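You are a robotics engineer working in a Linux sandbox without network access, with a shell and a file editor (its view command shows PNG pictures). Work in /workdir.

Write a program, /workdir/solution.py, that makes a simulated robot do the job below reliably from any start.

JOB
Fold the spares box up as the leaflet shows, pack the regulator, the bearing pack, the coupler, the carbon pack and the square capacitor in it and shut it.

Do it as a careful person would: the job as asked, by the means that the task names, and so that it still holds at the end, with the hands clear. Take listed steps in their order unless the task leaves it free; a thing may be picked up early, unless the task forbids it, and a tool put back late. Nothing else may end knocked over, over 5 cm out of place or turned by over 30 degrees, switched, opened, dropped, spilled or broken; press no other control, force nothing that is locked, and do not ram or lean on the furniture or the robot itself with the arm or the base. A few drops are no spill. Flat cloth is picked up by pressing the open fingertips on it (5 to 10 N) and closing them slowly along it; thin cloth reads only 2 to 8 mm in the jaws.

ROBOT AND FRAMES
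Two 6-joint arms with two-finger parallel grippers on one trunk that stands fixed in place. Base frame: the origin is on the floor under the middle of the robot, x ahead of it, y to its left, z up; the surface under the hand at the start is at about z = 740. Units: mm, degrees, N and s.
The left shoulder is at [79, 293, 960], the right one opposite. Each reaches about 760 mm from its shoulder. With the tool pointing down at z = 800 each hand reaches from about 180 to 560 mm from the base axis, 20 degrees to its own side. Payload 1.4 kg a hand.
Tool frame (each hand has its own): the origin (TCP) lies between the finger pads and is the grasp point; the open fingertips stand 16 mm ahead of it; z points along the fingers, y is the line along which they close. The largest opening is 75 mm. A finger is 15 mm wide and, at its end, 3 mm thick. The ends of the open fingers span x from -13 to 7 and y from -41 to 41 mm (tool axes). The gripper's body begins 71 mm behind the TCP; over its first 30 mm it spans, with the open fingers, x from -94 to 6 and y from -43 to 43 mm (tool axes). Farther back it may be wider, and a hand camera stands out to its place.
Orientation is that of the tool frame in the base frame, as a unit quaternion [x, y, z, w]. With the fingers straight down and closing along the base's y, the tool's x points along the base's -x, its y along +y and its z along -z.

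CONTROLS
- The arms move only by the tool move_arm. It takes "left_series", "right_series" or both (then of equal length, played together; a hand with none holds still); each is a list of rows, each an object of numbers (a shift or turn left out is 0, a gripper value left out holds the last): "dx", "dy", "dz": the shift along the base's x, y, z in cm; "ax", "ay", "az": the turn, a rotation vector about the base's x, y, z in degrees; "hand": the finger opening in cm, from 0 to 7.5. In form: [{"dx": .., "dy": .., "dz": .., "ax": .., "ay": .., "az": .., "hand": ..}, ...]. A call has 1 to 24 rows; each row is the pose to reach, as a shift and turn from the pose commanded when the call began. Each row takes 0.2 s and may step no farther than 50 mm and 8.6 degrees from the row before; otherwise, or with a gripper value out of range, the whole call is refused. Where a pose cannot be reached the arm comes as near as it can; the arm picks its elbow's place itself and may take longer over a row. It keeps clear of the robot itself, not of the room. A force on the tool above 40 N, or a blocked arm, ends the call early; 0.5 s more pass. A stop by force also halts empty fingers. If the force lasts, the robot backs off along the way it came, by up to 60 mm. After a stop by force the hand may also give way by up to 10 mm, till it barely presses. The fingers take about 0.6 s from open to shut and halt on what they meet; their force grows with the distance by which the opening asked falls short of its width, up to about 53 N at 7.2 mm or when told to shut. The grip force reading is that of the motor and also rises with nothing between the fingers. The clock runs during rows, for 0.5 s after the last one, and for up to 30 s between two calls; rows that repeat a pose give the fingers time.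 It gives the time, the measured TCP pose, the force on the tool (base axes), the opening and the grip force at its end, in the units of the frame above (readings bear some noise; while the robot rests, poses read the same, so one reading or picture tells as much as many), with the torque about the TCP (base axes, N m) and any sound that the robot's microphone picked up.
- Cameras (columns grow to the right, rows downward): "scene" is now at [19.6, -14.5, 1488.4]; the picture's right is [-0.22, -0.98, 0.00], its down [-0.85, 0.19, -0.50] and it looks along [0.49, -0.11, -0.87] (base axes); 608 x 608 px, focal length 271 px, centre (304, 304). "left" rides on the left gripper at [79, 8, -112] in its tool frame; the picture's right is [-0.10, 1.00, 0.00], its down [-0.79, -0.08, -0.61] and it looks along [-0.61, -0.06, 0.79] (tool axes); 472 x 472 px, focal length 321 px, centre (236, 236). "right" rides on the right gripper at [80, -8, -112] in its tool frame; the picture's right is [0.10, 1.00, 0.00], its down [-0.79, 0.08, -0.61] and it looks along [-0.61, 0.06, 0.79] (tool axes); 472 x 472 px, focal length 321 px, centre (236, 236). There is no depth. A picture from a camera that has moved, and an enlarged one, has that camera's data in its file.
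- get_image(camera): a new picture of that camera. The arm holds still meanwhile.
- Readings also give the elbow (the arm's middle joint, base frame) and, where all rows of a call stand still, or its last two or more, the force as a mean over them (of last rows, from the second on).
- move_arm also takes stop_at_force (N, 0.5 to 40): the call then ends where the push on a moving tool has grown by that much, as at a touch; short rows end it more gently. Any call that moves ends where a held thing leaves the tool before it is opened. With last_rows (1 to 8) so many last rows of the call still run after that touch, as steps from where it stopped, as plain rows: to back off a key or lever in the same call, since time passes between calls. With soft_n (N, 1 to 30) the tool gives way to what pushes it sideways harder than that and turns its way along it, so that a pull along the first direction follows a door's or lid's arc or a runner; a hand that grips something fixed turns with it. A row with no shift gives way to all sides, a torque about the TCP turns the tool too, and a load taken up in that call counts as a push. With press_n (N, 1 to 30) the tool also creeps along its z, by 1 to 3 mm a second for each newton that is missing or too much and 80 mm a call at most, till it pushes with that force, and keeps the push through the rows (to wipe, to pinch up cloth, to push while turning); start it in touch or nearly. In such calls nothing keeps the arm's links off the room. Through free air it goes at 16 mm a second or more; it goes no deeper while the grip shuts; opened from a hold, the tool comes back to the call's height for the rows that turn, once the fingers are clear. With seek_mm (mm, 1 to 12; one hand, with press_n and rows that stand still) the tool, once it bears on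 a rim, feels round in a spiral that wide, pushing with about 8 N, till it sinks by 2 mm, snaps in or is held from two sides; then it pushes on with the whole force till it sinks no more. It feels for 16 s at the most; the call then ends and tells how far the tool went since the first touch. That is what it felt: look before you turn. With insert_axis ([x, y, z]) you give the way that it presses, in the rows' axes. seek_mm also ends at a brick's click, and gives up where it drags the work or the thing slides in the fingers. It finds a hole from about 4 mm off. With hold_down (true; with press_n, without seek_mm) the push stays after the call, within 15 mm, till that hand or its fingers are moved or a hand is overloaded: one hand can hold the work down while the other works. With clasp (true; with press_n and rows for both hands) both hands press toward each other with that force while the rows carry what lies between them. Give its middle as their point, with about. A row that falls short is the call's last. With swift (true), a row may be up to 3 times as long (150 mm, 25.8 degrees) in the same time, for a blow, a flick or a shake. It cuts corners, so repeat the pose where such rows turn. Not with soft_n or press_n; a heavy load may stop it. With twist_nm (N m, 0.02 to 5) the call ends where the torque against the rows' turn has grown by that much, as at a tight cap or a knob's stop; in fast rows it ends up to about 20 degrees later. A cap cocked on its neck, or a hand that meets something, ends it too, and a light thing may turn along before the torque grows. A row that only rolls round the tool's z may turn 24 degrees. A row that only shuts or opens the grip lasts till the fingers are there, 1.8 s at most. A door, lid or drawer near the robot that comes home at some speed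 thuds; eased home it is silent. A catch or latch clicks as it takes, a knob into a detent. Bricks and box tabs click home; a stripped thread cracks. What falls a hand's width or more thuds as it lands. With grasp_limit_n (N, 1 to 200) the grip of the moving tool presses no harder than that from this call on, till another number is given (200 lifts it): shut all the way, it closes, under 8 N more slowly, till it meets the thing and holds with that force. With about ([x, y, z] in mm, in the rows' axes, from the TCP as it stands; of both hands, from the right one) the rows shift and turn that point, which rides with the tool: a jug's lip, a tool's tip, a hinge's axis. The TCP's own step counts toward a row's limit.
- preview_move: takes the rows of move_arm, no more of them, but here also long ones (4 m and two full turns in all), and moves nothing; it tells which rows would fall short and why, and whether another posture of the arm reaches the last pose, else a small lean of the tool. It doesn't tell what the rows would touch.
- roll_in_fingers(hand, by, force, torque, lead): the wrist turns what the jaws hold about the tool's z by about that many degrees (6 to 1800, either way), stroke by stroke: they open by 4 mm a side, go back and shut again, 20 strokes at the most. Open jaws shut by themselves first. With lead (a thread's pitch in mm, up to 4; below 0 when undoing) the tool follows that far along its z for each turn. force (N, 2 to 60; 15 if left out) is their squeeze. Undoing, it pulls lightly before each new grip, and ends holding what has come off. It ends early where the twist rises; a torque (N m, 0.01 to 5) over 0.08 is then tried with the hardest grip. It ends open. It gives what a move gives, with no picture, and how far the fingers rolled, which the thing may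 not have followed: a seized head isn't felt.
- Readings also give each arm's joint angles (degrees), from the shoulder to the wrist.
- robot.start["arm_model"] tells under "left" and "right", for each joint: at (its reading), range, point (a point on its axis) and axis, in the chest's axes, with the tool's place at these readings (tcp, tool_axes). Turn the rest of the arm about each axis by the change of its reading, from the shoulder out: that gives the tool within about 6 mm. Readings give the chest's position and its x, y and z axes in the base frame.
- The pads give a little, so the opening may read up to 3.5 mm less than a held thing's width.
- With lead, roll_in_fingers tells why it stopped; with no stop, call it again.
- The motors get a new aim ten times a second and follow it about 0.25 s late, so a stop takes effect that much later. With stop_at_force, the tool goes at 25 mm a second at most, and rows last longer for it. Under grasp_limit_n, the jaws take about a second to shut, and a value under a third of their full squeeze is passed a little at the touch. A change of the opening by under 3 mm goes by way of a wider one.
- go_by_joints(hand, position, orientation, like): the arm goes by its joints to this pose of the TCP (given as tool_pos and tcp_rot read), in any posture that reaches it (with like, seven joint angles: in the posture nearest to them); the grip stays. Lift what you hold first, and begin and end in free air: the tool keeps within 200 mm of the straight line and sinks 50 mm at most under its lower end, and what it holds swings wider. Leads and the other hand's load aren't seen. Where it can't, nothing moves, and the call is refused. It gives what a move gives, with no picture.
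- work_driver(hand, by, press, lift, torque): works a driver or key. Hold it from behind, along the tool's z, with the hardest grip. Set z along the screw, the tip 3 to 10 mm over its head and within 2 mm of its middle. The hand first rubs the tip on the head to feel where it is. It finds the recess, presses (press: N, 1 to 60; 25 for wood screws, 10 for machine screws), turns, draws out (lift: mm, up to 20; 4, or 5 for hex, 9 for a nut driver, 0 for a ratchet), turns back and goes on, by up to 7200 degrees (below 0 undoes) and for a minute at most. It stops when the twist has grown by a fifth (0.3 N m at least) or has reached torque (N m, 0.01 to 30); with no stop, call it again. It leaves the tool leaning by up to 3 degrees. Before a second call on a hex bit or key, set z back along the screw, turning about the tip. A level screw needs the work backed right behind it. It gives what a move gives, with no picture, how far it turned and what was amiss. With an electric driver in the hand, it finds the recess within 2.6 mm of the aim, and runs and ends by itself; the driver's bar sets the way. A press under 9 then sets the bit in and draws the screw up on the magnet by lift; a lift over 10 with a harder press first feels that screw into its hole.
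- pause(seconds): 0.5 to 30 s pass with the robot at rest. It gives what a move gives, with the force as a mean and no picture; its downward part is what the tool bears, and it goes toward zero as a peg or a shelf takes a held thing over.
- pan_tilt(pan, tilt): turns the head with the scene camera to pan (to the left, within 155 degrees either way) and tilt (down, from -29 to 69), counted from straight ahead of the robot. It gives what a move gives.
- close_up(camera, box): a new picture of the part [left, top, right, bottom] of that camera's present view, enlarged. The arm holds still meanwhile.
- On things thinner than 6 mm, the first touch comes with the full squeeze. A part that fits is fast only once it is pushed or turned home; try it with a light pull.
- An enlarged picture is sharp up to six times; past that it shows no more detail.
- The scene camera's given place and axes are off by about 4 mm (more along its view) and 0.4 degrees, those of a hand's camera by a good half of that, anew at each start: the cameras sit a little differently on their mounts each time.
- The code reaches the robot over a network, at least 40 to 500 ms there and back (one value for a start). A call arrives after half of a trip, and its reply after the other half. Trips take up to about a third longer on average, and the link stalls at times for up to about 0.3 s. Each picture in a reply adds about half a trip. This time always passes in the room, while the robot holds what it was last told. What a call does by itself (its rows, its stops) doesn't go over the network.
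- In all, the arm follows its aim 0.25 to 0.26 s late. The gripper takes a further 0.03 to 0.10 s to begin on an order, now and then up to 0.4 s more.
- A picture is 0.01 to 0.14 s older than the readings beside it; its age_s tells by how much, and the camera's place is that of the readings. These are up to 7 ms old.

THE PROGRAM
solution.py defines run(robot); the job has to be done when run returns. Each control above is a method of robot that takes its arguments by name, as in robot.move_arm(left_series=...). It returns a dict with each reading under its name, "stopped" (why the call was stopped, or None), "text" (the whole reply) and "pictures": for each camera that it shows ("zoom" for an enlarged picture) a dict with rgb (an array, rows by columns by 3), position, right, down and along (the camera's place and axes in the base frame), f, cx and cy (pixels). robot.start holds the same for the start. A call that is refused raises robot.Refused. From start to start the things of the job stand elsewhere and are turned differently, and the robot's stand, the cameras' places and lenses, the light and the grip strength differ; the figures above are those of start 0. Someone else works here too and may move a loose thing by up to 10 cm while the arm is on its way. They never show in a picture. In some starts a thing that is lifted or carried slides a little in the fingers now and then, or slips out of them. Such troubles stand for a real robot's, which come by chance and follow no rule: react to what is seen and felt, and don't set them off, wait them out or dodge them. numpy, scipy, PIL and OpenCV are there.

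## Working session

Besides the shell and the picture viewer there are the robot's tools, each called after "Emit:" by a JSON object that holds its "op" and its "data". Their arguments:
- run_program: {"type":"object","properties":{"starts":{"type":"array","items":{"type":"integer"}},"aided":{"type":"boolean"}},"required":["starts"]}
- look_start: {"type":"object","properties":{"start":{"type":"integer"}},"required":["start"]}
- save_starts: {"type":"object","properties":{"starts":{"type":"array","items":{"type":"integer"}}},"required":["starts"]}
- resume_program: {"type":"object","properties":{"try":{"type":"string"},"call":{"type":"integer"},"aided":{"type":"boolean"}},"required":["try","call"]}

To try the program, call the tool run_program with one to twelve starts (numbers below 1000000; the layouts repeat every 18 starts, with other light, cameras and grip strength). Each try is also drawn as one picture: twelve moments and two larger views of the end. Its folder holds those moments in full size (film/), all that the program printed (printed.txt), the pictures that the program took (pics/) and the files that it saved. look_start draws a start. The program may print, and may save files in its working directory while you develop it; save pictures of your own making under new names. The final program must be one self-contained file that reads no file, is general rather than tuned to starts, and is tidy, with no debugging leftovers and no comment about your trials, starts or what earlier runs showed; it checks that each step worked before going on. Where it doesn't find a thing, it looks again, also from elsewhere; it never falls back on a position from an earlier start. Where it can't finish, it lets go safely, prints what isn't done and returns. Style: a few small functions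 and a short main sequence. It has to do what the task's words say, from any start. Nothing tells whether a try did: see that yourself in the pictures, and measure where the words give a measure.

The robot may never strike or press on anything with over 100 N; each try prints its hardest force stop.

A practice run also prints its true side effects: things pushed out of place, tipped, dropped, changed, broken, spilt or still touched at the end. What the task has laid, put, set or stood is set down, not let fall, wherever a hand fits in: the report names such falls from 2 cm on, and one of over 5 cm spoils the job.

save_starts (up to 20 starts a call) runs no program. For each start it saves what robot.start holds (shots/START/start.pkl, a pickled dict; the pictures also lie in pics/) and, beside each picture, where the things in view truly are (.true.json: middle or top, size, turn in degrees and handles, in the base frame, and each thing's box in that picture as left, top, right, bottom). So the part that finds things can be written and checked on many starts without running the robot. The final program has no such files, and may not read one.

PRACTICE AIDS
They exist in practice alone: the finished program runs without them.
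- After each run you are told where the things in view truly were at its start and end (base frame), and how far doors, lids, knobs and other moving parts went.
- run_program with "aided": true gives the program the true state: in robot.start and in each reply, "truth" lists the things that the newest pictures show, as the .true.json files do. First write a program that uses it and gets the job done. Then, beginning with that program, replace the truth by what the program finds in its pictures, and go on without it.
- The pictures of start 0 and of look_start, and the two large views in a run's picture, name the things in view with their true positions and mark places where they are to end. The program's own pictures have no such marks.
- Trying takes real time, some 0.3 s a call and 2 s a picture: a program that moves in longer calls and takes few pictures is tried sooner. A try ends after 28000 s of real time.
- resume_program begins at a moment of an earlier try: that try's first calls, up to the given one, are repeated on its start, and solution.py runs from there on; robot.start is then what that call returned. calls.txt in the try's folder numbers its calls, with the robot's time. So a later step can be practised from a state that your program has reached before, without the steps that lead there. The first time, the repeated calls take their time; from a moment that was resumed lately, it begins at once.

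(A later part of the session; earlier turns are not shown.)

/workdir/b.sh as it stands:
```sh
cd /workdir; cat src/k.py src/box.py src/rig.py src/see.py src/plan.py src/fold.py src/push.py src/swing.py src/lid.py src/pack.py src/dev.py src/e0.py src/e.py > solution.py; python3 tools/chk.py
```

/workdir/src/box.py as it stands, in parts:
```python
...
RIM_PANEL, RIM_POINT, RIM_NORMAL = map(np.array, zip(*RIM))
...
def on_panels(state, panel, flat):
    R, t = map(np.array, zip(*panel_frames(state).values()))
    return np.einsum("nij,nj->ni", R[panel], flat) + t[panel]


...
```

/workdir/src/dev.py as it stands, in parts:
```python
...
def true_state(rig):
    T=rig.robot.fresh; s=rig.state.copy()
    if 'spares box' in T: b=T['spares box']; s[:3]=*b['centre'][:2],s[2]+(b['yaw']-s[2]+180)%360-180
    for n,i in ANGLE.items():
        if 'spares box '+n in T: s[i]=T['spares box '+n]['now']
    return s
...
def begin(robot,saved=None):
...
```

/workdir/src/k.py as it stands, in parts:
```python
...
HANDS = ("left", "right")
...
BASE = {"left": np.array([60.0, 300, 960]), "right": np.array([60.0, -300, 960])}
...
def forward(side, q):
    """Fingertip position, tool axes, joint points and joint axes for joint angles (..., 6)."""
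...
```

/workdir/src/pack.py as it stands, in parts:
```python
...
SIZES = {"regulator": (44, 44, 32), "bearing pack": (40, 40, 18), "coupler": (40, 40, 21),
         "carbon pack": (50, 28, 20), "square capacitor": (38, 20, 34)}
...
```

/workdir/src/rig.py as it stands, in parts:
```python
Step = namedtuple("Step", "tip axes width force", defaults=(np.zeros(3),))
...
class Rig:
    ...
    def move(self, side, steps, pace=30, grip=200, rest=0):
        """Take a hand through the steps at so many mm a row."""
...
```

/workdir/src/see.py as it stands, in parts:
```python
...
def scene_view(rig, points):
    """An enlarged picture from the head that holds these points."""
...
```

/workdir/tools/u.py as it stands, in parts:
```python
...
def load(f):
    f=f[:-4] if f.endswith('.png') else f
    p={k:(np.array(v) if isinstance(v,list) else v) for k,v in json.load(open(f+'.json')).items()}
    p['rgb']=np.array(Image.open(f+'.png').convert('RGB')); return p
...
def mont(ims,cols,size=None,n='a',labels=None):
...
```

View /workdir/view/b.png

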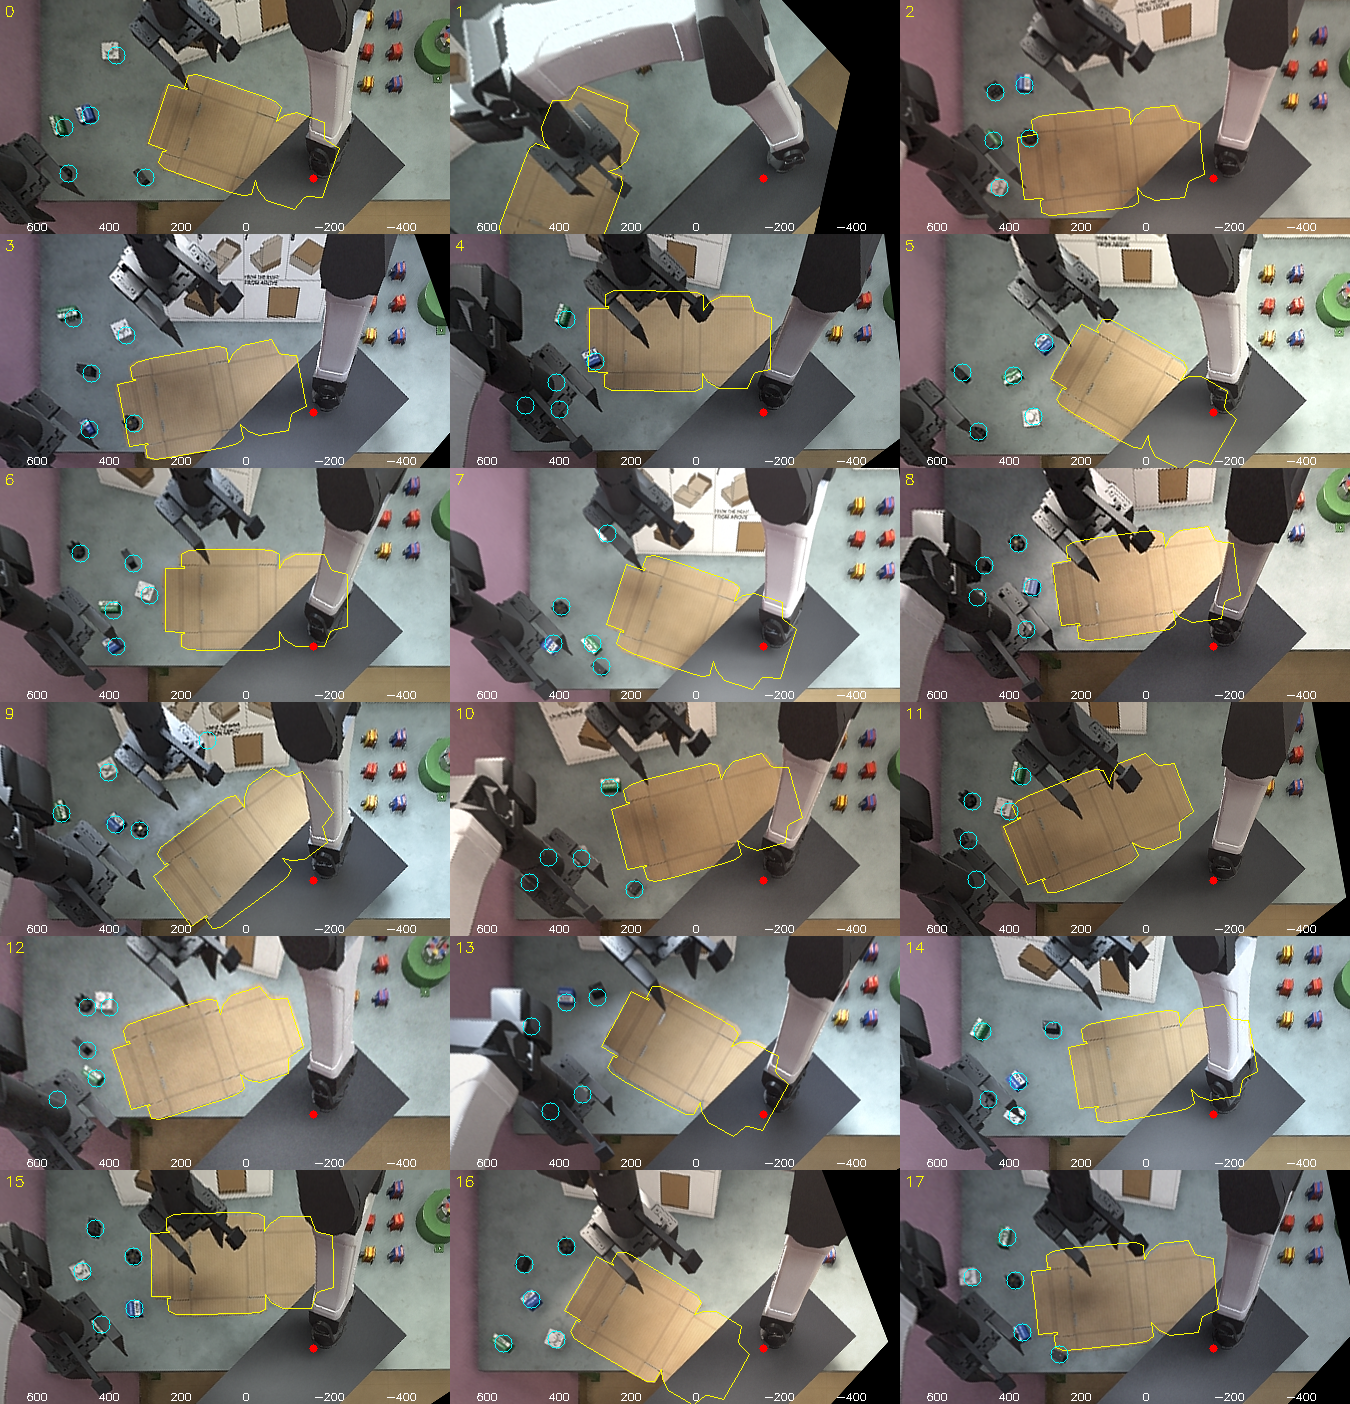

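View /workdir/view/a.png

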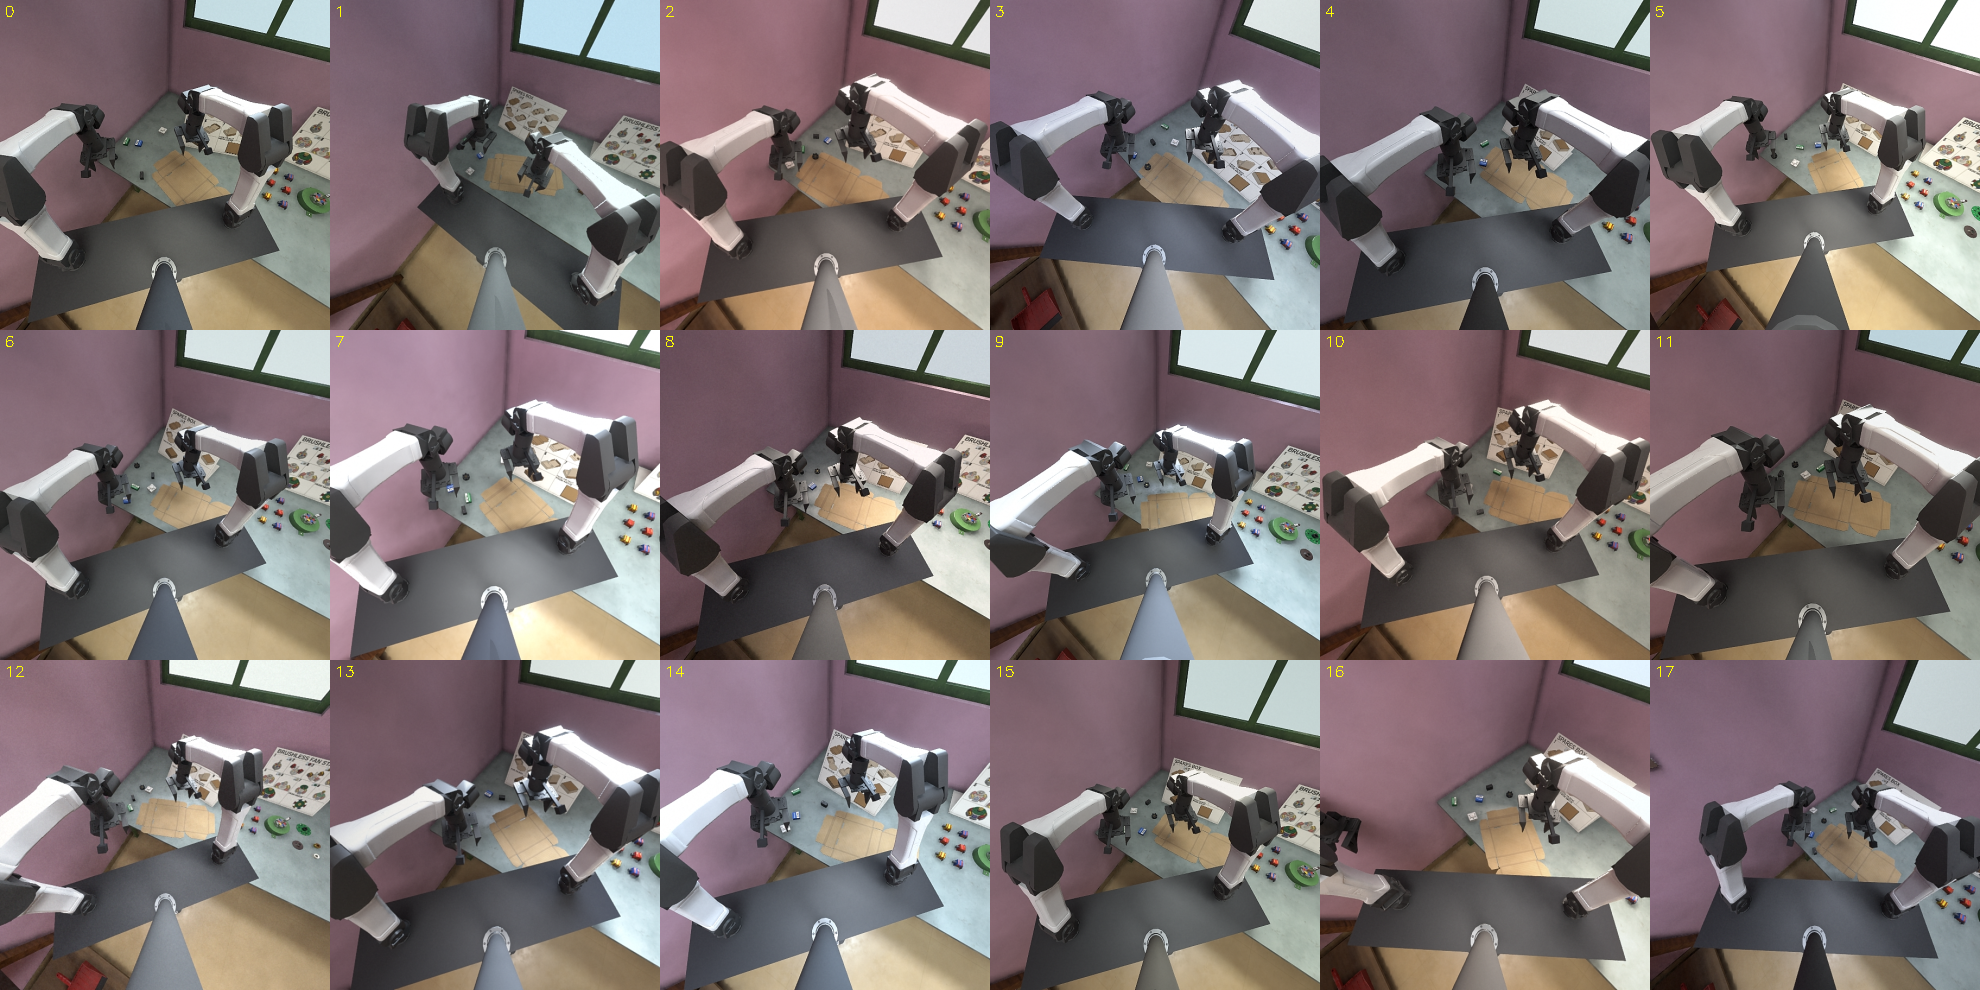

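```bash
cd /workdir; cp src/e.py src/e_tuck.py; cat > src/e.py <<'E'
def run(robot):
    rig=begin(robot)
    for side in HANDS:
        q = np.array([8 * np.sign(BASE[side][1]) - 15, -25, 15, 55, 0, 0])
        rig.move(side,[Step(*forward(side,q)[:2],75)],40)
    rig.robot.get_image(camera='scene')
    pts=np.array([(150,-550,740),(800,-550,740),(800,650,740),(150,650,740.)])
    scene_view(rig,pts)
    T=dict(rig.robot.T)
    for n in SIZES:
        if n in T: scene_view(rig,np.array([T[n]['centre']],float))
    rig.robot.fresh=T; rig.state=true_state(rig); scene_view(rig,on_panels(rig.state,RIM_PANEL,RIM_POINT))
    for side in HANDS:
        q = np.array([{'left':5,'right':-50}[side], -45, 25, 55, 0, 0])
        rig.move(side,[Step(*forward(side,q)[:2],75)],40)
    rig.robot.get_image(camera='scene'); scene_view(rig,pts)
E
sh b.sh
```

```text
(no output)
```

Emit:
{"op": "run_program", "data": {"starts": [0,1,2,3,4,5,6,7,8], "aided": true}}

```text
start 0: the program ran to its end; ended at 8 s after 14 calls; force stops 0; side effects: none; picture: runs/070_start0/film.png
truly, at the start (base frame, mm): spares box middle [326.0, -203.0, 741.0], turned 116.0 degrees; regulator middle [687.0, -154.0, 756.0], turned 138.0 degrees; spares box inside top [325.0, -204.0, 743.0], turned 116.0 degrees; bearing pack middle [620.0, 15.0, 749.0], turned 155.0 degrees; coupler middle [550.0, 172.0, 750.0], turned -149.0 degrees; carbon pack middle [649.0, 89.0, 750.0], turned 154.0 degrees; square capacitor middle [391.0, 28.0, 757.0], turned -9.0 degrees; spares box front wall middle [421.0, -156.0, 741.0], turned to -0.0 degrees (shut 90.0, open 0.0); spares box left side middle [378.0, -306.0, 741.0], turned to 0.0 degrees (shut 90.0, open 0.0); spares box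 wall top middle [445.0, -143.0, 741.0], turned to -0.0 degrees (shut 90.0, open 0.0); spares box left front ear middle [474.0, -258.0, 741.0], turned to -0.0 degrees (shut 90.0, open 0.0); spares box back wall middle [231.0, -250.0, 741.0], turned to -0.0 degrees (shut 90.0, open 0.0); spares box inner wall middle [469.0, -131.0, 741.0], turned to 0.0 degrees (shut 90.0, open 0.0); spares box right side middle [275.0, -99.0, 741.0], turned to 0.0 degrees (shut 90.0, open 0.0); spares box left back ear middle [283.0, -353.0, 741.0], turned to 0.0 degrees (shut 90.0, open 0.0); spares box right front ear middle [371.0, -52.0, 741.0], turned to -0.0 degrees (shut 90.0, open 0.0)
truly, at the end (base frame, mm): spares box middle [326.0, -203.0, 741.0], turned 116.0 degrees; regulator middle [687.0, -154.0, 756.0], turned 138.0 degrees; spares box inside top [325.0, -204.0, 743.0], turned 116.0 degrees; bearing pack middle [620.0, 15.0, 749.0], turned 155.0 degrees; coupler middle [550.0, 172.0, 750.0], turned -149.0 degrees; carbon pack middle [649.0, 89.0, 750.0], turned 154.0 degrees; square capacitor middle [391.0, 28.0, 757.0], turned -9.0 degrees; spares box left lid wing middle [186.0, -391.0, 741.0], turned to 0.0 degrees (shut 90.0, open 0.0); yellow pole coil middle [137.0, -580.0, 755.0], turned -140.0 degrees; spares box left back ear middle [283.0, -353.0, 741.0], turned to 0.0 degrees (shut 90.0, open 0.0); red pole coil middle [199.0, -643.0, 755.0], turned -144.0 degrees; spares box lid middle [142.0, -295.0, 741.0], turned to 0.0 degrees (shut 90.0, open 0.0); blue pole coil middle [81.0, -635.0, 755.0], turned -129.0 degrees; spares box back wall middle [231.0, -250.0, 741.0], turned to -0.0 degrees (shut 90.0, open 0.0); red pole coil middle [144.0, -698.0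, 755.0], turned -127.0 degrees; yellow pole coil middle [261.0, -705.0, 755.0], turned -135.0 degrees
truly, parts that move: spares box front wall turns from 90 (shut) to 0 (open) degrees: -0 at the start, -0 to -0 on the way, -0 at the end; spares box left side turns from 90 (shut) to 0 (open) degrees: 0 at the start, 0 to 0 on the way, 0 at the end; spares box wall top turns from 90 (shut) to 0 (open) degrees: -0 at the start, -0 to -0 on the way, -0 at the end; spares box left front ear turns from 90 (shut) to 0 (open) degrees: -0 at the start, -0 to -0 on the way, -0 at the end; spares box back wall turns from 90 (shut) to 0 (open) degrees: -0 at the start, -0 to -0 on the way, -0 at the end; spares box inner wall turns from 90 (shut) to 0 (open) degrees: 0 at the start, 0 to 0 on the way, 0 at the end; spares box right side turns from 90 (shut) to 0 (open) degrees: 0 at the start, 0 to 0 on the way, 0 at the end; spares box left back ear turns from 90 (shut) to 0 (open) degrees: 0 at the start, 0 to 0 on the way, 0 at the end

start 1: the program ran to its end; ended at 13 s after 14 calls; force stops 0; side effects: none; picture: runs/070_start1/film.png
truly, at the start (base frame, mm): spares box middle [404.0, 148.0, 741.0], turned -156.0 degrees; regulator middle [249.0, 387.0, 756.0], turned 84.0 degrees; spares box inside top [404.0, 147.0, 743.0], turned -156.0 degrees; bearing pack middle [390.0, 407.0, 749.0], turned 67.0 degrees; carbon pack middle [457.0, 584.0, 750.0], turned -24.0 degrees; square capacitor middle [427.0, 492.0, 757.0], turned -147.0 degrees; spares box inner wall middle [338.0, 294.0, 741.0], turned to 0.0 degrees (shut 90.0, open 0.0); spares box wall top middle [349.0, 270.0, 741.0], turned to -0.0 degrees (shut 90.0, open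 0.0); spares box right back ear middle [342.0, 5.0, 741.0], turned to 0.0 degrees (shut 90.0, open 0.0); spares box right side middle [298.0, 101.0, 741.0], turned to 0.0 degrees (shut 90.0, open 0.0); spares box front wall middle [360.0, 245.0, 741.0], turned to -0.0 degrees (shut 90.0, open 0.0); spares box left front ear middle [465.0, 293.0, 741.0], turned to -0.0 degrees (shut 90.0, open 0.0); spares box right front ear middle [254.0, 199.0, 741.0], turned to -0.0 degrees (shut 90.0, open 0.0); spares box right lid wing middle [393.0, -86.0, 741.0], turned to 0.0 degrees (shut 90.0, open 0.0); spares box back wall middle [447.0, 52.0, 741.0], turned to -0.0 degrees (shut 90.0, open 0.0); spares box lid middle [488.0, -40.0, 741.0], turned to 0.0 degrees (shut 90.0, open 0.0)
truly, at the end (base frame, mm): spares box middle [404.0, 148.0, 741.0], turned -156.0 degrees; regulator middle [249.0, 387.0, 756.0], turned 84.0 degrees; spares box inside top [404.0, 147.0, 743.0], turned -156.0 degrees; bearing pack middle [390.0, 407.0, 749.0], turned 67.0 degrees; coupler middle [367.0, 589.0, 750.0], turned -158.0 degrees; carbon pack middle [457.0, 584.0, 750.0], turned -24.0 degrees; square capacitor middle [427.0, 492.0, 757.0], turned -147.0 degrees; spares box inner wall middle [338.0, 294.0, 741.0], turned to 0.0 degrees (shut 90.0, open 0.0); spares box wall top middle [349.0, 270.0, 741.0], turned to -0.0 degrees (shut 90.0, open 0.0); spares box front wall middle [360.0, 245.0, 741.0], turned to -0.0 degrees (shut 90.0, open 0.0); spares box right front ear middle [254.0, 199.0, 741.0], turned to -0.0 degrees (shut 90.0, open 0.0); spares box left front ear middle [465.0, 293.0, 741.0], turned to -0.0 degrees (shut 90.0, open 0.0); spares box right side middle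 [298.0, 101.0, 741.0], turned to 0.0 degrees (shut 90.0, open 0.0)
truly, parts that move: spares box inner wall turns from 90 (shut) to 0 (open) degrees: 0 at the start, 0 to 0 on the way, 0 at the end; spares box wall top turns from 90 (shut) to 0 (open) degrees: -0 at the start, -0 to -0 on the way, -0 at the end; spares box right back ear turns from 90 (shut) to 0 (open) degrees: 0 at the start, 0 to 0 on the way, 0 at the end; spares box right side turns from 90 (shut) to 0 (open) degrees: 0 at the start, 0 to 0 on the way, 0 at the end; spares box front wall turns from 90 (shut) to 0 (open) degrees: -0 at the start, -0 to -0 on the way, -0 at the end; spares box left front ear turns from 90 (shut) to 0 (open) degrees: -0 at the start, -0 to -0 on the way, -0 at the end; spares box right front ear turns from 90 (shut) to 0 (open) degrees: -0 at the start, -0 to -0 on the way, -0 at the end; spares box right lid wing turns from 90 (shut) to 0 (open) degrees: 0 at the start, 0 to 0 on the way, 0 at the end

start 2: the program ran to its end; ended at 14 s after 14 calls; force stops 0; side effects: none; picture: runs/070_start2/film.png
truly, at the start (base frame, mm): spares box middle [343.0, -84.0, 741.0], turned 141.0 degrees; regulator middle [463.0, 138.0, 756.0], turned 114.0 degrees; spares box inside top [342.0, -85.0, 743.0], turned 141.0 degrees; bearing pack middle [611.0, -112.0, 749.0], turned -46.0 degrees; coupler middle [500.0, -18.0, 753.0], turned 96.0 degrees; carbon pack middle [565.0, 58.0, 750.0], turned 173.0 degrees; square capacitor middle [655.0, -41.0, 757.0], turned -104.0 degrees; spares box right front ear middle [321.0, 72.0, 741.0], turned to -0.0 degrees (shut 90.0, open 0.0); spares box right side middle [253.0, -11.0, 741.0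], turned to -0.0 degrees (shut 90.0, open 0.0); spares box wall top middle [427.0, 20.0, 741.0], turned to 0.0 degrees (shut 90.0, open 0.0); spares box front wall middle [410.0, -1.0, 741.0], turned to -0.0 degrees (shut 90.0, open 0.0); spares box inner wall middle [444.0, 41.0, 741.0], turned to 0.0 degrees (shut 90.0, open 0.0); spares box back wall middle [277.0, -166.0, 741.0], turned to -0.0 degrees (shut 90.0, open 0.0); spares box left back ear middle [368.0, -238.0, 741.0], turned to 0.0 degrees (shut 90.0, open 0.0); spares box lid middle [214.0, -245.0, 741.0], turned to 0.0 degrees (shut 90.0, open 0.0); spares box right back ear middle [188.0, -94.0, 741.0], turned to 0.0 degrees (shut 90.0, open 0.0)
truly, at the end (base frame, mm): spares box middle [343.0, -84.0, 741.0], turned 141.0 degrees; regulator middle [463.0, 138.0, 756.0], turned 114.0 degrees; spares box inside top [342.0, -85.0, 743.0], turned 141.0 degrees; bearing pack middle [611.0, -112.0, 749.0], turned -46.0 degrees; coupler middle [500.0, -18.0, 753.0], turned 96.0 degrees; carbon pack middle [565.0, 58.0, 750.0], turned 173.0 degrees; square capacitor middle [655.0, -41.0, 757.0], turned -104.0 degrees; spares box lid flap middle [154.0, -320.0, 741.0], turned to 0.0 degrees (shut 90.0, open 0.0); yellow pole coil middle [66.0, -580.0, 755.0], turned -140.0 degrees; spares box left lid wing middle [295.0, -313.0, 741.0], turned to 0.0 degrees (shut 90.0, open 0.0); red pole coil middle [128.0, -643.0, 755.0], turned -144.0 degrees; spares box lid middle [214.0, -245.0, 741.0], turned to 0.0 degrees (shut 90.0, open 0.0); leaflet middle [528.0, -445.0, 873.0], turned -121.0 degrees; yellow pole coil middle [191.0, -705.0, 755.0], turned -135.0 degrees; spares box right front ear middle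 [321.0, 72.0, 741.0], turned to -0.0 degrees (shut 90.0, open 0.0); red pole coil middle [73.0, -698.0, 755.0], turned -127.0 degrees
truly, parts that move: spares box right front ear turns from 90 (shut) to 0 (open) degrees: -0 at the start, -0 to -0 on the way, -0 at the end; spares box right side turns from 90 (shut) to 0 (open) degrees: -0 at the start, -0 to -0 on the way, -0 at the end; spares box wall top turns from 90 (shut) to 0 (open) degrees: 0 at the start, 0 to 0 on the way, 0 at the end; spares box front wall turns from 90 (shut) to 0 (open) degrees: -0 at the start, -0 to -0 on the way, -0 at the end; spares box inner wall turns from 90 (shut) to 0 (open) degrees: 0 at the start, 0 to 0 on the way, 0 at the end; spares box back wall turns from 90 (shut) to 0 (open) degrees: -0 at the start, -0 to -0 on the way, -0 at the end; spares box left back ear turns from 90 (shut) to 0 (open) degrees: 0 at the start, 0 to 0 on the way, 0 at the end; spares box lid turns from 90 (shut) to 0 (open) degrees: 0 at the start, 0 to 0 on the way, 0 at the end

start 3: the program ran to its end; ended at 11 s after 14 calls; force stops 0; side effects: none; picture: runs/070_start3/film.png
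truly, at the start (base frame, mm): spares box middle [325.0, -72.0, 741.0], turned 146.0 degrees; regulator middle [578.0, -85.0, 756.0], turned 69.0 degrees; spares box inside top [324.0, -74.0, 743.0], turned 146.0 degrees; bearing pack middle [466.0, 173.0, 749.0], turned 76.0 degrees; coupler middle [389.0, 74.0, 753.0], turned 165.0 degrees; carbon pack middle [714.0, -14.0, 750.0], turned -122.0 degrees; square capacitor middle [571.0, 58.0, 757.0], turned -144.0 degrees; spares box right front ear middle [290.0, 82.0, 741.0], turned to -0.0 degrees (shut 90.0, open 0.0); spares box back wall middle [265.0, -159.0, 741.0], turned to -0.0 degrees (shut 90.0, open 0.0); spares box inner wall middle [415.0, 60.0, 741.0], turned to 0.0 degrees (shut 90.0, open 0.0); spares box wall top middle [400.0, 38.0, 741.0], turned to 0.0 degrees (shut 90.0, open 0.0); spares box front wall middle [384.0, 15.0, 741.0], turned to -0.0 degrees (shut 90.0, open 0.0); spares box left back ear middle [360.0, -224.0, 741.0], turned to 0.0 degrees (shut 90.0, open 0.0); spares box right side middle [229.0, -7.0, 741.0], turned to 0.0 degrees (shut 90.0, open 0.0); spares box left side middle [420.0, -138.0, 741.0], turned to -0.0 degrees (shut 90.0, open 0.0); spares box lid middle [208.0, -242.0, 741.0], turned to 0.0 degrees (shut 90.0, open 0.0)
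truly, at the end (base frame, mm): spares box middle [325.0, -72.0, 741.0], turned 146.0 degrees; regulator middle [578.0, -85.0, 756.0], turned 69.0 degrees; spares box inside top [324.0, -74.0, 743.0], turned 146.0 degrees; bearing pack middle [466.0, 173.0, 749.0], turned 76.0 degrees; coupler middle [389.0, 74.0, 753.0], turned 165.0 degrees; carbon pack middle [714.0, -14.0, 750.0], turned -122.0 degrees; square capacitor middle [571.0, 58.0, 757.0], turned -144.0 degrees; leaflet middle [439.0, -407.0, 873.0], turned -135.0 degrees; yellow pole coil middle [101.0, -545.0, 755.0], turned -140.0 degrees; red pole coil middle [164.0, -607.0, 755.0], turned -144.0 degrees; spares box lid flap middle [154.0, -321.0, 741.0], turned to 0.0 degrees (shut 90.0, open 0.0); spares box left lid wing middle [293.0, -304.0, 741.0], turned to 0.0 degrees (shut 90.0, open 0.0); blue pole coil middle [46.0, -600.0, 755.0], turned -129.0 degrees; yellow pole coil middle [226.0, -669.0, 755.0], turned -135.0 degrees; red pole coil middle [108.0, -662.0, 755.0], turned -127.0 degrees; spares box lid middle [208.0, -242.0, 741.0], turned to 0.0 degrees (shut 90.0, open 0.0)
truly, parts that move: spares box right front ear turns from 90 (shut) to 0 (open) degrees: -0 at the start, -0 to -0 on the way, -0 at the end; spares box back wall turns from 90 (shut) to 0 (open) degrees: -0 at the start, -0 to -0 on the way, -0 at the end; spares box inner wall turns from 90 (shut) to 0 (open) degrees: 0 at the start, 0 to 0 on the way, 0 at the end; spares box wall top turns from 90 (shut) to 0 (open) degrees: 0 at the start, 0 to 0 on the way, 0 at the end; spares box front wall turns from 90 (shut) to 0 (open) degrees: -0 at the start, -0 to -0 on the way, -0 at the end; spares box left back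 ear turns from 90 (shut) to 0 (open) degrees: 0 at the start, 0 to 0 on the way, 0 at the end; spares box right side turns from 90 (shut) to 0 (open) degrees: 0 at the start, 0 to 0 on the way, 0 at the end; spares box left side turns from 90 (shut) to 0 (open) degrees: -0 at the start, -0 to -0 on the way, -0 at the end

start 4: the program ran to its end; ended at 12 s after 14 calls; force stops 0; side effects: none; picture: runs/070_start4/film.png
truly, at the start (base frame, mm): spares box middle [413.0, -227.0, 742.0], turned 134.0 degrees; regulator middle [464.0, 94.0, 756.0], turned -163.0 degrees; spares box inside top [411.0, -228.0, 743.0], turned 134.0 degrees; bearing pack middle [489.0, -71.0, 752.0], turned 68.0 degrees; coupler middle [539.0, 154.0, 750.0], turned 140.0 degrees; carbon pack middle [628.0, -97.0, 750.0], turned 116.0 degrees; square capacitor middle [524.0, 46.0, 757.0], turned -17.0 degrees; spares box right back ear middle [257.0, -217.0, 741.0], turned to 0.0 degrees (shut 90.0, open 0.0); spares box right side middle [333.0, -144.0, 741.0], turned to 0.0 degrees (shut 90.0, open 0.0); spares box back wall middle [336.0, -300.0, 741.0], turned to 0.0 degrees (shut 90.0, open 0.0); spares box right lid wing middle [189.0, -296.0, 741.0], turned to 0.0 degrees (shut 90.0, open 0.0); spares box right front ear middle [410.0, -69.0, 742.0], turned to 0.0 degrees (shut 90.0, open 0.0); spares box lid middle [264.0, -370.0, 741.0], turned to 0.0 degrees (shut 90.0, open 0.0); spares box front wall middle [489.0, -154.0, 741.0], turned to -0.0 degrees (shut 90.0, open 0.0); spares box wall top middle [509.0, -135.0, 741.0], turned to 0.0 degrees (shut 90.0, open 0.0); spares box left back ear middle [417.0, -383.0, 741.0], turned to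 0.0 degrees (shut 90.0, open 0.0)
truly, at the end (base frame, mm): spares box middle [413.0, -227.0, 742.0], turned 134.0 degrees; regulator middle [464.0, 94.0, 756.0], turned -163.0 degrees; spares box inside top [411.0, -228.0, 743.0], turned 134.0 degrees; bearing pack middle [489.0, -71.0, 752.0], turned 68.0 degrees; coupler middle [539.0, 154.0, 750.0], turned 140.0 degrees; carbon pack middle [628.0, -97.0, 750.0], turned 116.0 degrees; square capacitor middle [524.0, 46.0, 757.0], turned -17.0 degrees; spares box lid flap middle [195.0, -436.0, 741.0], turned to 0.0 degrees (shut 90.0, open 0.0); spares box lid middle [264.0, -370.0, 741.0], turned to 0.0 degrees (shut 90.0, open 0.0); spares box left lid wing middle [335.0, -448.0, 741.0], turned to 0.0 degrees (shut 90.0, open 0.0); yellow pole coil middle [66.0, -580.0, 755.0], turned -140.0 degrees; spares box right lid wing middle [189.0, -296.0, 741.0], turned to 0.0 degrees (shut 90.0, open 0.0); red pole coil middle [128.0, -643.0, 755.0], turned -144.0 degrees; spares box back wall middle [336.0, -300.0, 741.0], turned to 0.0 degrees (shut 90.0, open 0.0); yellow pole coil middle [190.0, -705.0, 755.0], turned -135.0 degrees; spares box left back ear middle [417.0, -383.0, 741.0], turned to 0.0 degrees (shut 90.0, open 0.0)
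truly, parts that move: spares box right back ear turns from 90 (shut) to 0 (open) degrees: 0 at the start, 0 to 0 on the way, 0 at the end; spares box right side turns from 90 (shut) to 0 (open) degrees: 0 at the start, 0 to 0 on the way, 0 at the end; spares box back wall turns from 90 (shut) to 0 (open) degrees: 0 at the start, 0 to 0 on the way, 0 at the end; spares box right lid wing turns from 90 (shut) to 0 (open) degrees: 0 at the start, 0 to 0 on the way, 0 at the end; spares box right front ear turns from 90 (shut) to 0 (open) degrees: 0 at the start, 0 to 0 on the way, 0 at the end; spares box lid turns from 90 (shut) to 0 (open) degrees: 0 at the start, 0 to 0 on the way, 0 at the end; spares box front wall turns from 90 (shut) to 0 (open) degrees: -0 at the start, -0 to -0 on the way, -0 at the end; spares box wall top turns from 90 (shut) to 0 (open) degrees: 0 at the start, 0 to 0 on the way, 0 at the end

start 5: the program ran to its end; ended at 14 s after 14 calls; force stops 0; side effects: none; picture: runs/070_start5/film.png
truly, at the start (base frame, mm): spares box middle [293.0, -178.0, 741.0], turned 105.0 degrees; regulator middle [404.0, 62.0, 756.0], turned 53.0 degrees; spares box inside top [291.0, -178.0, 743.0], turned 105.0 degrees; bearing pack middle [528.0, -106.0, 749.0], turned 90.0 degrees; coupler middle [483.0, 199.0, 750.0], turned -28.0 degrees; carbon pack middle [524.0, 20.0, 750.0], turned -108.0 degrees; square capacitor middle [629.0, 114.0, 757.0], turned 180.0 degrees; spares box front wall middle [395.0, -151.0, 741.0], turned to -0.0 degrees (shut 90.0, open 0.0); spares box wall top middle [422.0, -144.0, 741.0], turned to -0.0 degrees (shut 90.0, open 0.0); spares box inner wall middle [448.0, -137.0, 741.0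], turned to 0.0 degrees (shut 90.0, open 0.0); spares box right front ear middle [368.0, -39.0, 741.0], turned to -0.0 degrees (shut 90.0, open 0.0); spares box left front ear middle [426.0, -263.0, 741.0], turned to -0.0 degrees (shut 90.0, open 0.0); spares box right side middle [264.0, -66.0, 741.0], turned to 0.0 degrees (shut 90.0, open 0.0); spares box left side middle [322.0, -290.0, 741.0], turned to 0.0 degrees (shut 90.0, open 0.0); spares box back wall middle [191.0, -205.0, 741.0], turned to -0.0 degrees (shut 90.0, open 0.0); spares box left back ear middle [220.0, -316.0, 741.0], turned to 0.0 degrees (shut 90.0, open 0.0)
truly, at the end (base frame, mm): spares box middle [293.0, -178.0, 741.0], turned 105.0 degrees; regulator middle [404.0, 62.0, 756.0], turned 53.0 degrees; spares box inside top [291.0, -178.0, 743.0], turned 105.0 degrees; bearing pack middle [528.0, -106.0, 749.0], turned 90.0 degrees; coupler middle [483.0, 199.0, 750.0], turned -28.0 degrees; carbon pack middle [524.0, 20.0, 750.0], turned -108.0 degrees; square capacitor middle [629.0, 114.0, 757.0], turned 180.0 degrees; yellow pole coil middle [101.0, -545.0, 755.0], turned -140.0 degrees; red pole coil middle [164.0, -607.0, 755.0], turned -144.0 degrees; spares box left back ear middle [220.0, -316.0, 741.0], turned to 0.0 degrees (shut 90.0, open 0.0); yellow pole coil middle [226.0, -669.0, 755.0], turned -135.0 degrees; red pole coil middle [108.0, -662.0, 755.0], turned -127.0 degrees; spares box left side middle [322.0, -290.0, 741.0], turned to 0.0 degrees (shut 90.0, open 0.0)
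truly, parts that move: spares box front wall turns from 90 (shut) to 0 (open) degrees: -0 at the start, -0 to -0 on the way, -0 at the end; spares box wall top turns from 90 (shut) to 0 (open) degrees: -0 at the start, -0 to -0 on the way, -0 at the end; spares box inner wall turns from 90 (shut) to 0 (open) degrees: 0 at the start, 0 to 0 on the way, 0 at the end; spares box right front ear turns from 90 (shut) to 0 (open) degrees: -0 at the start, -0 to -0 on the way, -0 at the end; spares box left front ear turns from 90 (shut) to 0 (open) degrees: -0 at the start, -0 to -0 on the way, -0 at the end; spares box right side turns from 90 (shut) to 0 (open) degrees: 0 at the start, 0 to 0 on the way, 0 at the end; spares box left side turns from 90 (shut) to 0 (open) degrees: 0 at the start, 0 to 0 on the way, 0 at the end; spares box back wall turns from 90 (shut) to 0 (open) degrees: -0 at the start, -0 to -0 on the way, -0 at the end

start 6: the program ran to its end; ended at 11 s after 14 calls; force stops 0; side effects: none; picture: runs/070_start6/film.png
truly, at the start (base frame, mm): spares box middle [312.0, -229.0, 741.0], turned 135.0 degrees; regulator middle [481.0, -77.0, 756.0], turned 26.0 degrees; spares box inside top [311.0, -230.0, 743.0], turned 135.0 degrees; bearing pack middle [446.0, 87.0, 749.0], turned 81.0 degrees; coupler middle [699.0, -25.0, 750.0], turned 36.0 degrees; carbon pack middle [523.0, 21.0, 750.0], turned 45.0 degrees; square capacitor middle [576.0, -109.0, 757.0], turned 165.0 degrees; spares box back wall middle [238.0, -304.0, 741.0], turned to -0.0 degrees (shut 90.0, open 0.0); spares box left side middle [394.0, -310.0, 741.0], turned to 0.0 degrees (shut 90.0, open 0.0); spares box front wall middle [386.0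, -153.0, 741.0], turned to -0.0 degrees (shut 90.0, open 0.0); spares box right side middle [229.0, -148.0, 741.0], turned to 0.0 degrees (shut 90.0, open 0.0); spares box wall top middle [405.0, -134.0, 741.0], turned to -0.0 degrees (shut 90.0, open 0.0); spares box left back ear middle [320.0, -385.0, 741.0], turned to 0.0 degrees (shut 90.0, open 0.0); spares box left front ear middle [469.0, -233.0, 741.0], turned to -0.0 degrees (shut 90.0, open 0.0); spares box inner wall middle [424.0, -115.0, 741.0], turned to 0.0 degrees (shut 90.0, open 0.0); spares box right front ear middle [305.0, -71.0, 741.0], turned to -0.0 degrees (shut 90.0, open 0.0)
truly, at the end (base frame, mm): spares box middle [312.0, -229.0, 741.0], turned 135.0 degrees; regulator middle [481.0, -77.0, 756.0], turned 26.0 degrees; spares box inside top [311.0, -230.0, 743.0], turned 135.0 degrees; bearing pack middle [446.0, 87.0, 749.0], turned 81.0 degrees; coupler middle [699.0, -25.0, 750.0], turned 36.0 degrees; carbon pack middle [523.0, 21.0, 750.0], turned 45.0 degrees; square capacitor middle [576.0, -109.0, 757.0], turned 165.0 degrees; spares box left lid wing middle [240.0, -452.0, 741.0], turned to 0.0 degrees (shut 90.0, open 0.0); spares box lid middle [167.0, -376.0, 741.0], turned to 0.0 degrees (shut 90.0, open 0.0); spares box left back ear middle [320.0, -385.0, 741.0], turned to 0.0 degrees (shut 90.0, open 0.0); yellow pole coil middle [101.0, -616.0, 755.0], turned -140.0 degrees; spares box back wall middle [238.0, -304.0, 741.0], turned to -0.0 degrees (shut 90.0, open 0.0); red pole coil middle [164.0, -678.0, 755.0], turned -144.0 degrees; spares box left side middle [394.0, -310.0, 741.0], turned to 0.0 degrees (shut 90.0, open 0.0)
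truly, parts that move: spares box back wall turns from 90 (shut) to 0 (open) degrees: -0 at the start, -0 to -0 on the way, -0 at the end; spares box left side turns from 90 (shut) to 0 (open) degrees: 0 at the start, 0 to 0 on the way, 0 at the end; spares box front wall turns from 90 (shut) to 0 (open) degrees: -0 at the start, -0 to -0 on the way, -0 at the end; spares box right side turns from 90 (shut) to 0 (open) degrees: 0 at the start, 0 to 0 on the way, 0 at the end; spares box wall top turns from 90 (shut) to 0 (open) degrees: -0 at the start, -0 to -0 on the way, -0 at the end; spares box left back ear turns from 90 (shut) to 0 (open) degrees: 0 at the start, 0 to 0 on the way, 0 at the end; spares box left front ear turns from 90 (shut) to 0 (open) degrees: -0 at the start, -0 to -0 on the way, -0 at the end; spares box inner wall turns from 90 (shut) to 0 (open) degrees: 0 at the start, 0 to 0 on the way, 0 at the end

start 7: the program ran to its end; ended at 9 s after 14 calls; force stops 0; side effects: none; picture: runs/070_start7/film.png
truly, at the start (base frame, mm): spares box middle [286.0, -194.0, 741.0], turned 116.0 degrees; regulator middle [587.0, -215.0, 756.0], turned 161.0 degrees; spares box inside top [285.0, -195.0, 743.0], turned 116.0 degrees; bearing pack middle [478.0, 105.0, 749.0], turned -82.0 degrees; coupler middle [533.0, 18.0, 750.0], turned -125.0 degrees; carbon pack middle [401.0, 28.0, 750.0], turned 179.0 degrees; square capacitor middle [338.0, 58.0, 757.0], turned 3.0 degrees; spares box front wall middle [381.0, -147.0, 741.0], turned to -0.0 degrees (shut 90.0, open 0.0); spares box wall top middle [406.0, -135.0, 741.0], turned to -0.0 degrees (shut 90.0, open 0.0); spares box left side middle [337.0,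 -298.0, 741.0], turned to 0.0 degrees (shut 90.0, open 0.0); spares box left front ear middle [433.0, -250.0, 741.0], turned to -0.0 degrees (shut 90.0, open 0.0); spares box inner wall middle [430.0, -123.0, 741.0], turned to 0.0 degrees (shut 90.0, open 0.0); spares box right front ear middle [332.0, -43.0, 741.0], turned to -0.0 degrees (shut 90.0, open 0.0); spares box right side middle [235.0, -90.0, 741.0], turned to 0.0 degrees (shut 90.0, open 0.0); spares box back wall middle [191.0, -240.0, 741.0], turned to -0.0 degrees (shut 90.0, open 0.0); spares box left back ear middle [242.0, -344.0, 741.0], turned to 0.0 degrees (shut 90.0, open 0.0)
truly, at the end (base frame, mm): spares box middle [286.0, -194.0, 741.0], turned 116.0 degrees; regulator middle [587.0, -215.0, 756.0], turned 161.0 degrees; spares box inside top [285.0, -195.0, 743.0], turned 116.0 degrees; bearing pack middle [478.0, 105.0, 749.0], turned -82.0 degrees; coupler middle [533.0, 18.0, 750.0], turned -125.0 degrees; carbon pack middle [401.0, 28.0, 750.0], turned 179.0 degrees; square capacitor middle [338.0, 58.0, 757.0], turned 3.0 degrees; leaflet middle [409.0, -449.0, 873.0], turned -137.0 degrees; spares box left lid wing middle [144.0, -381.0, 741.0], turned to 0.0 degrees (shut 90.0, open 0.0); spares box left back ear middle [242.0, -344.0, 741.0], turned to 0.0 degrees (shut 90.0, open 0.0); spares box lid middle [101.0, -285.0, 741.0], turned to 0.0 degrees (shut 90.0, open 0.0); spares box left side middle [337.0, -298.0, 741.0], turned to 0.0 degrees (shut 90.0, open 0.0); spares box back wall middle [191.0, -240.0, 741.0], turned to -0.0 degrees (shut 90.0, open 0.0); red pole coil middle [93.0, -678.0, 755.0], turned -144.0 degrees
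truly, parts that move: spares box front wall turns from 90 (shut) to 0 (open) degrees: -0 at the start, -0 to -0 on the way, -0 at the end; spares box wall top turns from 90 (shut) to 0 (open) degrees: -0 at the start, -0 to -0 on the way, -0 at the end; spares box left side turns from 90 (shut) to 0 (open) degrees: 0 at the start, 0 to 0 on the way, 0 at the end; spares box left front ear turns from 90 (shut) to 0 (open) degrees: -0 at the start, -0 to -0 on the way, -0 at the end; spares box inner wall turns from 90 (shut) to 0 (open) degrees: 0 at the start, 0 to 0 on the way, 0 at the end; spares box right front ear turns from 90 (shut) to 0 (open) degrees: -0 at the start, -0 to -0 on the way, -0 at the end; spares box right side turns from 90 (shut) to 0 (open) degrees: 0 at the start, 0 to 0 on the way, 0 at the end; spares box back wall turns from 90 (shut) to 0 (open) degrees: -0 at the start, -0 to -0 on the way, -0 at the end

start 8: the program ran to its end; ended at 11 s after 14 calls; force stops 0; side effects: none; picture: runs/070_start8/film.png
truly, at the start (base frame, mm): spares box middle [359.0, -240.0, 741.0], turned 143.0 degrees; regulator middle [460.0, 32.0, 756.0], turned -64.0 degrees; spares box inside top [358.0, -242.0, 743.0], turned 143.0 degrees; bearing pack middle [530.0, -60.0, 749.0], turned 123.0 degrees; coupler middle [645.0, -119.0, 750.0], turned -136.0 degrees; carbon pack middle [618.0, 67.0, 750.0], turned 40.0 degrees; square capacitor middle [667.0, -9.0, 757.0], turned 34.0 degrees; spares box right side middle [266.0, -171.0, 741.0], turned to 0.0 degrees (shut 90.0, open 0.0); spares box right front ear middle [330.0, -85.0, 741.0], turned to -0.0 degrees (shut 90.0, open 0.0); spares box right back ear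 middle [203.0, -255.0, 741.0], turned to 0.0 degrees (shut 90.0, open 0.0); spares box front wall middle [422.0, -155.0, 741.0], turned to -0.0 degrees (shut 90.0, open 0.0); spares box back wall middle [296.0, -325.0, 741.0], turned to -0.0 degrees (shut 90.0, open 0.0); spares box wall top middle [438.0, -133.0, 741.0], turned to -0.0 degrees (shut 90.0, open 0.0); spares box inner wall middle [455.0, -112.0, 741.0], turned to 0.0 degrees (shut 90.0, open 0.0); spares box left side middle [452.0, -309.0, 741.0], turned to 0.0 degrees (shut 90.0, open 0.0); spares box right lid wing middle [149.0, -345.0, 741.0], turned to 0.0 degrees (shut 90.0, open 0.0)
truly, at the end (base frame, mm): spares box middle [359.0, -240.0, 741.0], turned 143.0 degrees; regulator middle [460.0, 32.0, 756.0], turned -64.0 degrees; spares box inside top [358.0, -242.0, 743.0], turned 143.0 degrees; bearing pack middle [530.0, -60.0, 749.0], turned 123.0 degrees; coupler middle [645.0, -119.0, 750.0], turned -136.0 degrees; carbon pack middle [618.0, 67.0, 750.0], turned 40.0 degrees; square capacitor middle [667.0, -9.0, 757.0], turned 34.0 degrees; spares box lid flap middle [178.0, -482.0, 741.0], turned to 0.0 degrees (shut 90.0, open 0.0); spares box lid middle [235.0, -405.0, 741.0], turned to 0.0 degrees (shut 90.0, open 0.0); spares box left lid wing middle [318.0, -471.0, 741.0], turned to 0.0 degrees (shut 90.0, open 0.0); spares box right lid wing middle [149.0, -345.0, 741.0], turned to 0.0 degrees (shut 90.0, open 0.0); yellow pole coil middle [172.0, -616.0, 755.0], turned -140.0 degrees; spares box back wall middle [296.0, -325.0, 741.0], turned to -0.0 degrees (shut 90.0, open 0.0); spares box left back ear middle [388.0, -394.0, 741.0], turned to 0.0 degrees (shut 90.0,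 open 0.0); spares box right back ear middle [203.0, -255.0, 741.0], turned to 0.0 degrees (shut 90.0, open 0.0); red pole coil middle [234.0, -678.0, 755.0], turned -144.0 degrees
truly, parts that move: spares box right side turns from 90 (shut) to 0 (open) degrees: 0 at the start, 0 to 0 on the way, 0 at the end; spares box right front ear turns from 90 (shut) to 0 (open) degrees: -0 at the start, -0 to -0 on the way, -0 at the end; spares box right back ear turns from 90 (shut) to 0 (open) degrees: 0 at the start, 0 to 0 on the way, 0 at the end; spares box front wall turns from 90 (shut) to 0 (open) degrees: -0 at the start, -0 to -0 on the way, -0 at the end; spares box back wall turns from 90 (shut) to 0 (open) degrees: -0 at the start, -0 to -0 on the way, -0 at the end; spares box wall top turns from 90 (shut) to 0 (open) degrees: -0 at the start, -0 to -0 on the way, -0 at the end; spares box inner wall turns from 90 (shut) to 0 (open) degrees: 0 at the start, 0 to 0 on the way, 0 at the end; spares box left side turns from 90 (shut) to 0 (open) degrees: 0 at the start, 0 to 0 on the way, 0 at the end
```

```bash
cd /workdir; ls runs/070_start0/pics | tr '\n' ' '; grep -h -o '{"name": "leaflet"[^}]*}' runs/070_start3/log.jsonl | head -1; python3 -c "
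import sys; sys.path.insert(0,'tools')
from u import *
F=lambda s:sorted(glob.glob(f'runs/070_start{s}/pics/*.png'))
print(load(F(0)[4])['rgb'].shape)
mont([F(s)[i] for i in (4,-1) for s in (0,1,3,7)],4,440)
"
```

```text
000_left.json 000_left.png 000_right.json 000_right.png 000_scene.json 000_scene.png 003_scene.json 003_scene.png 004_zoom.json 004_zoom.png 005_zoom.json 005_zoom.png 006_zoom.json 006_zoom.png 007_zoom.json 007_zoom.png 008_zoom.json 008_zoom.png 009_zoom.json 009_zoom.png 010_zoom.json 010_zoom.png 013_scene.json 013_scene.png 014_zoom.json 014_zoom.png {"name": "leaflet", "centre": [439.0, -407.0, 873.0], "size": [420.0, 193.0, 265.0], "yaw": -135.0, "tilt": 0, "foot_top_z": [740.0, 1005.0]}
(608, 608, 3)
```

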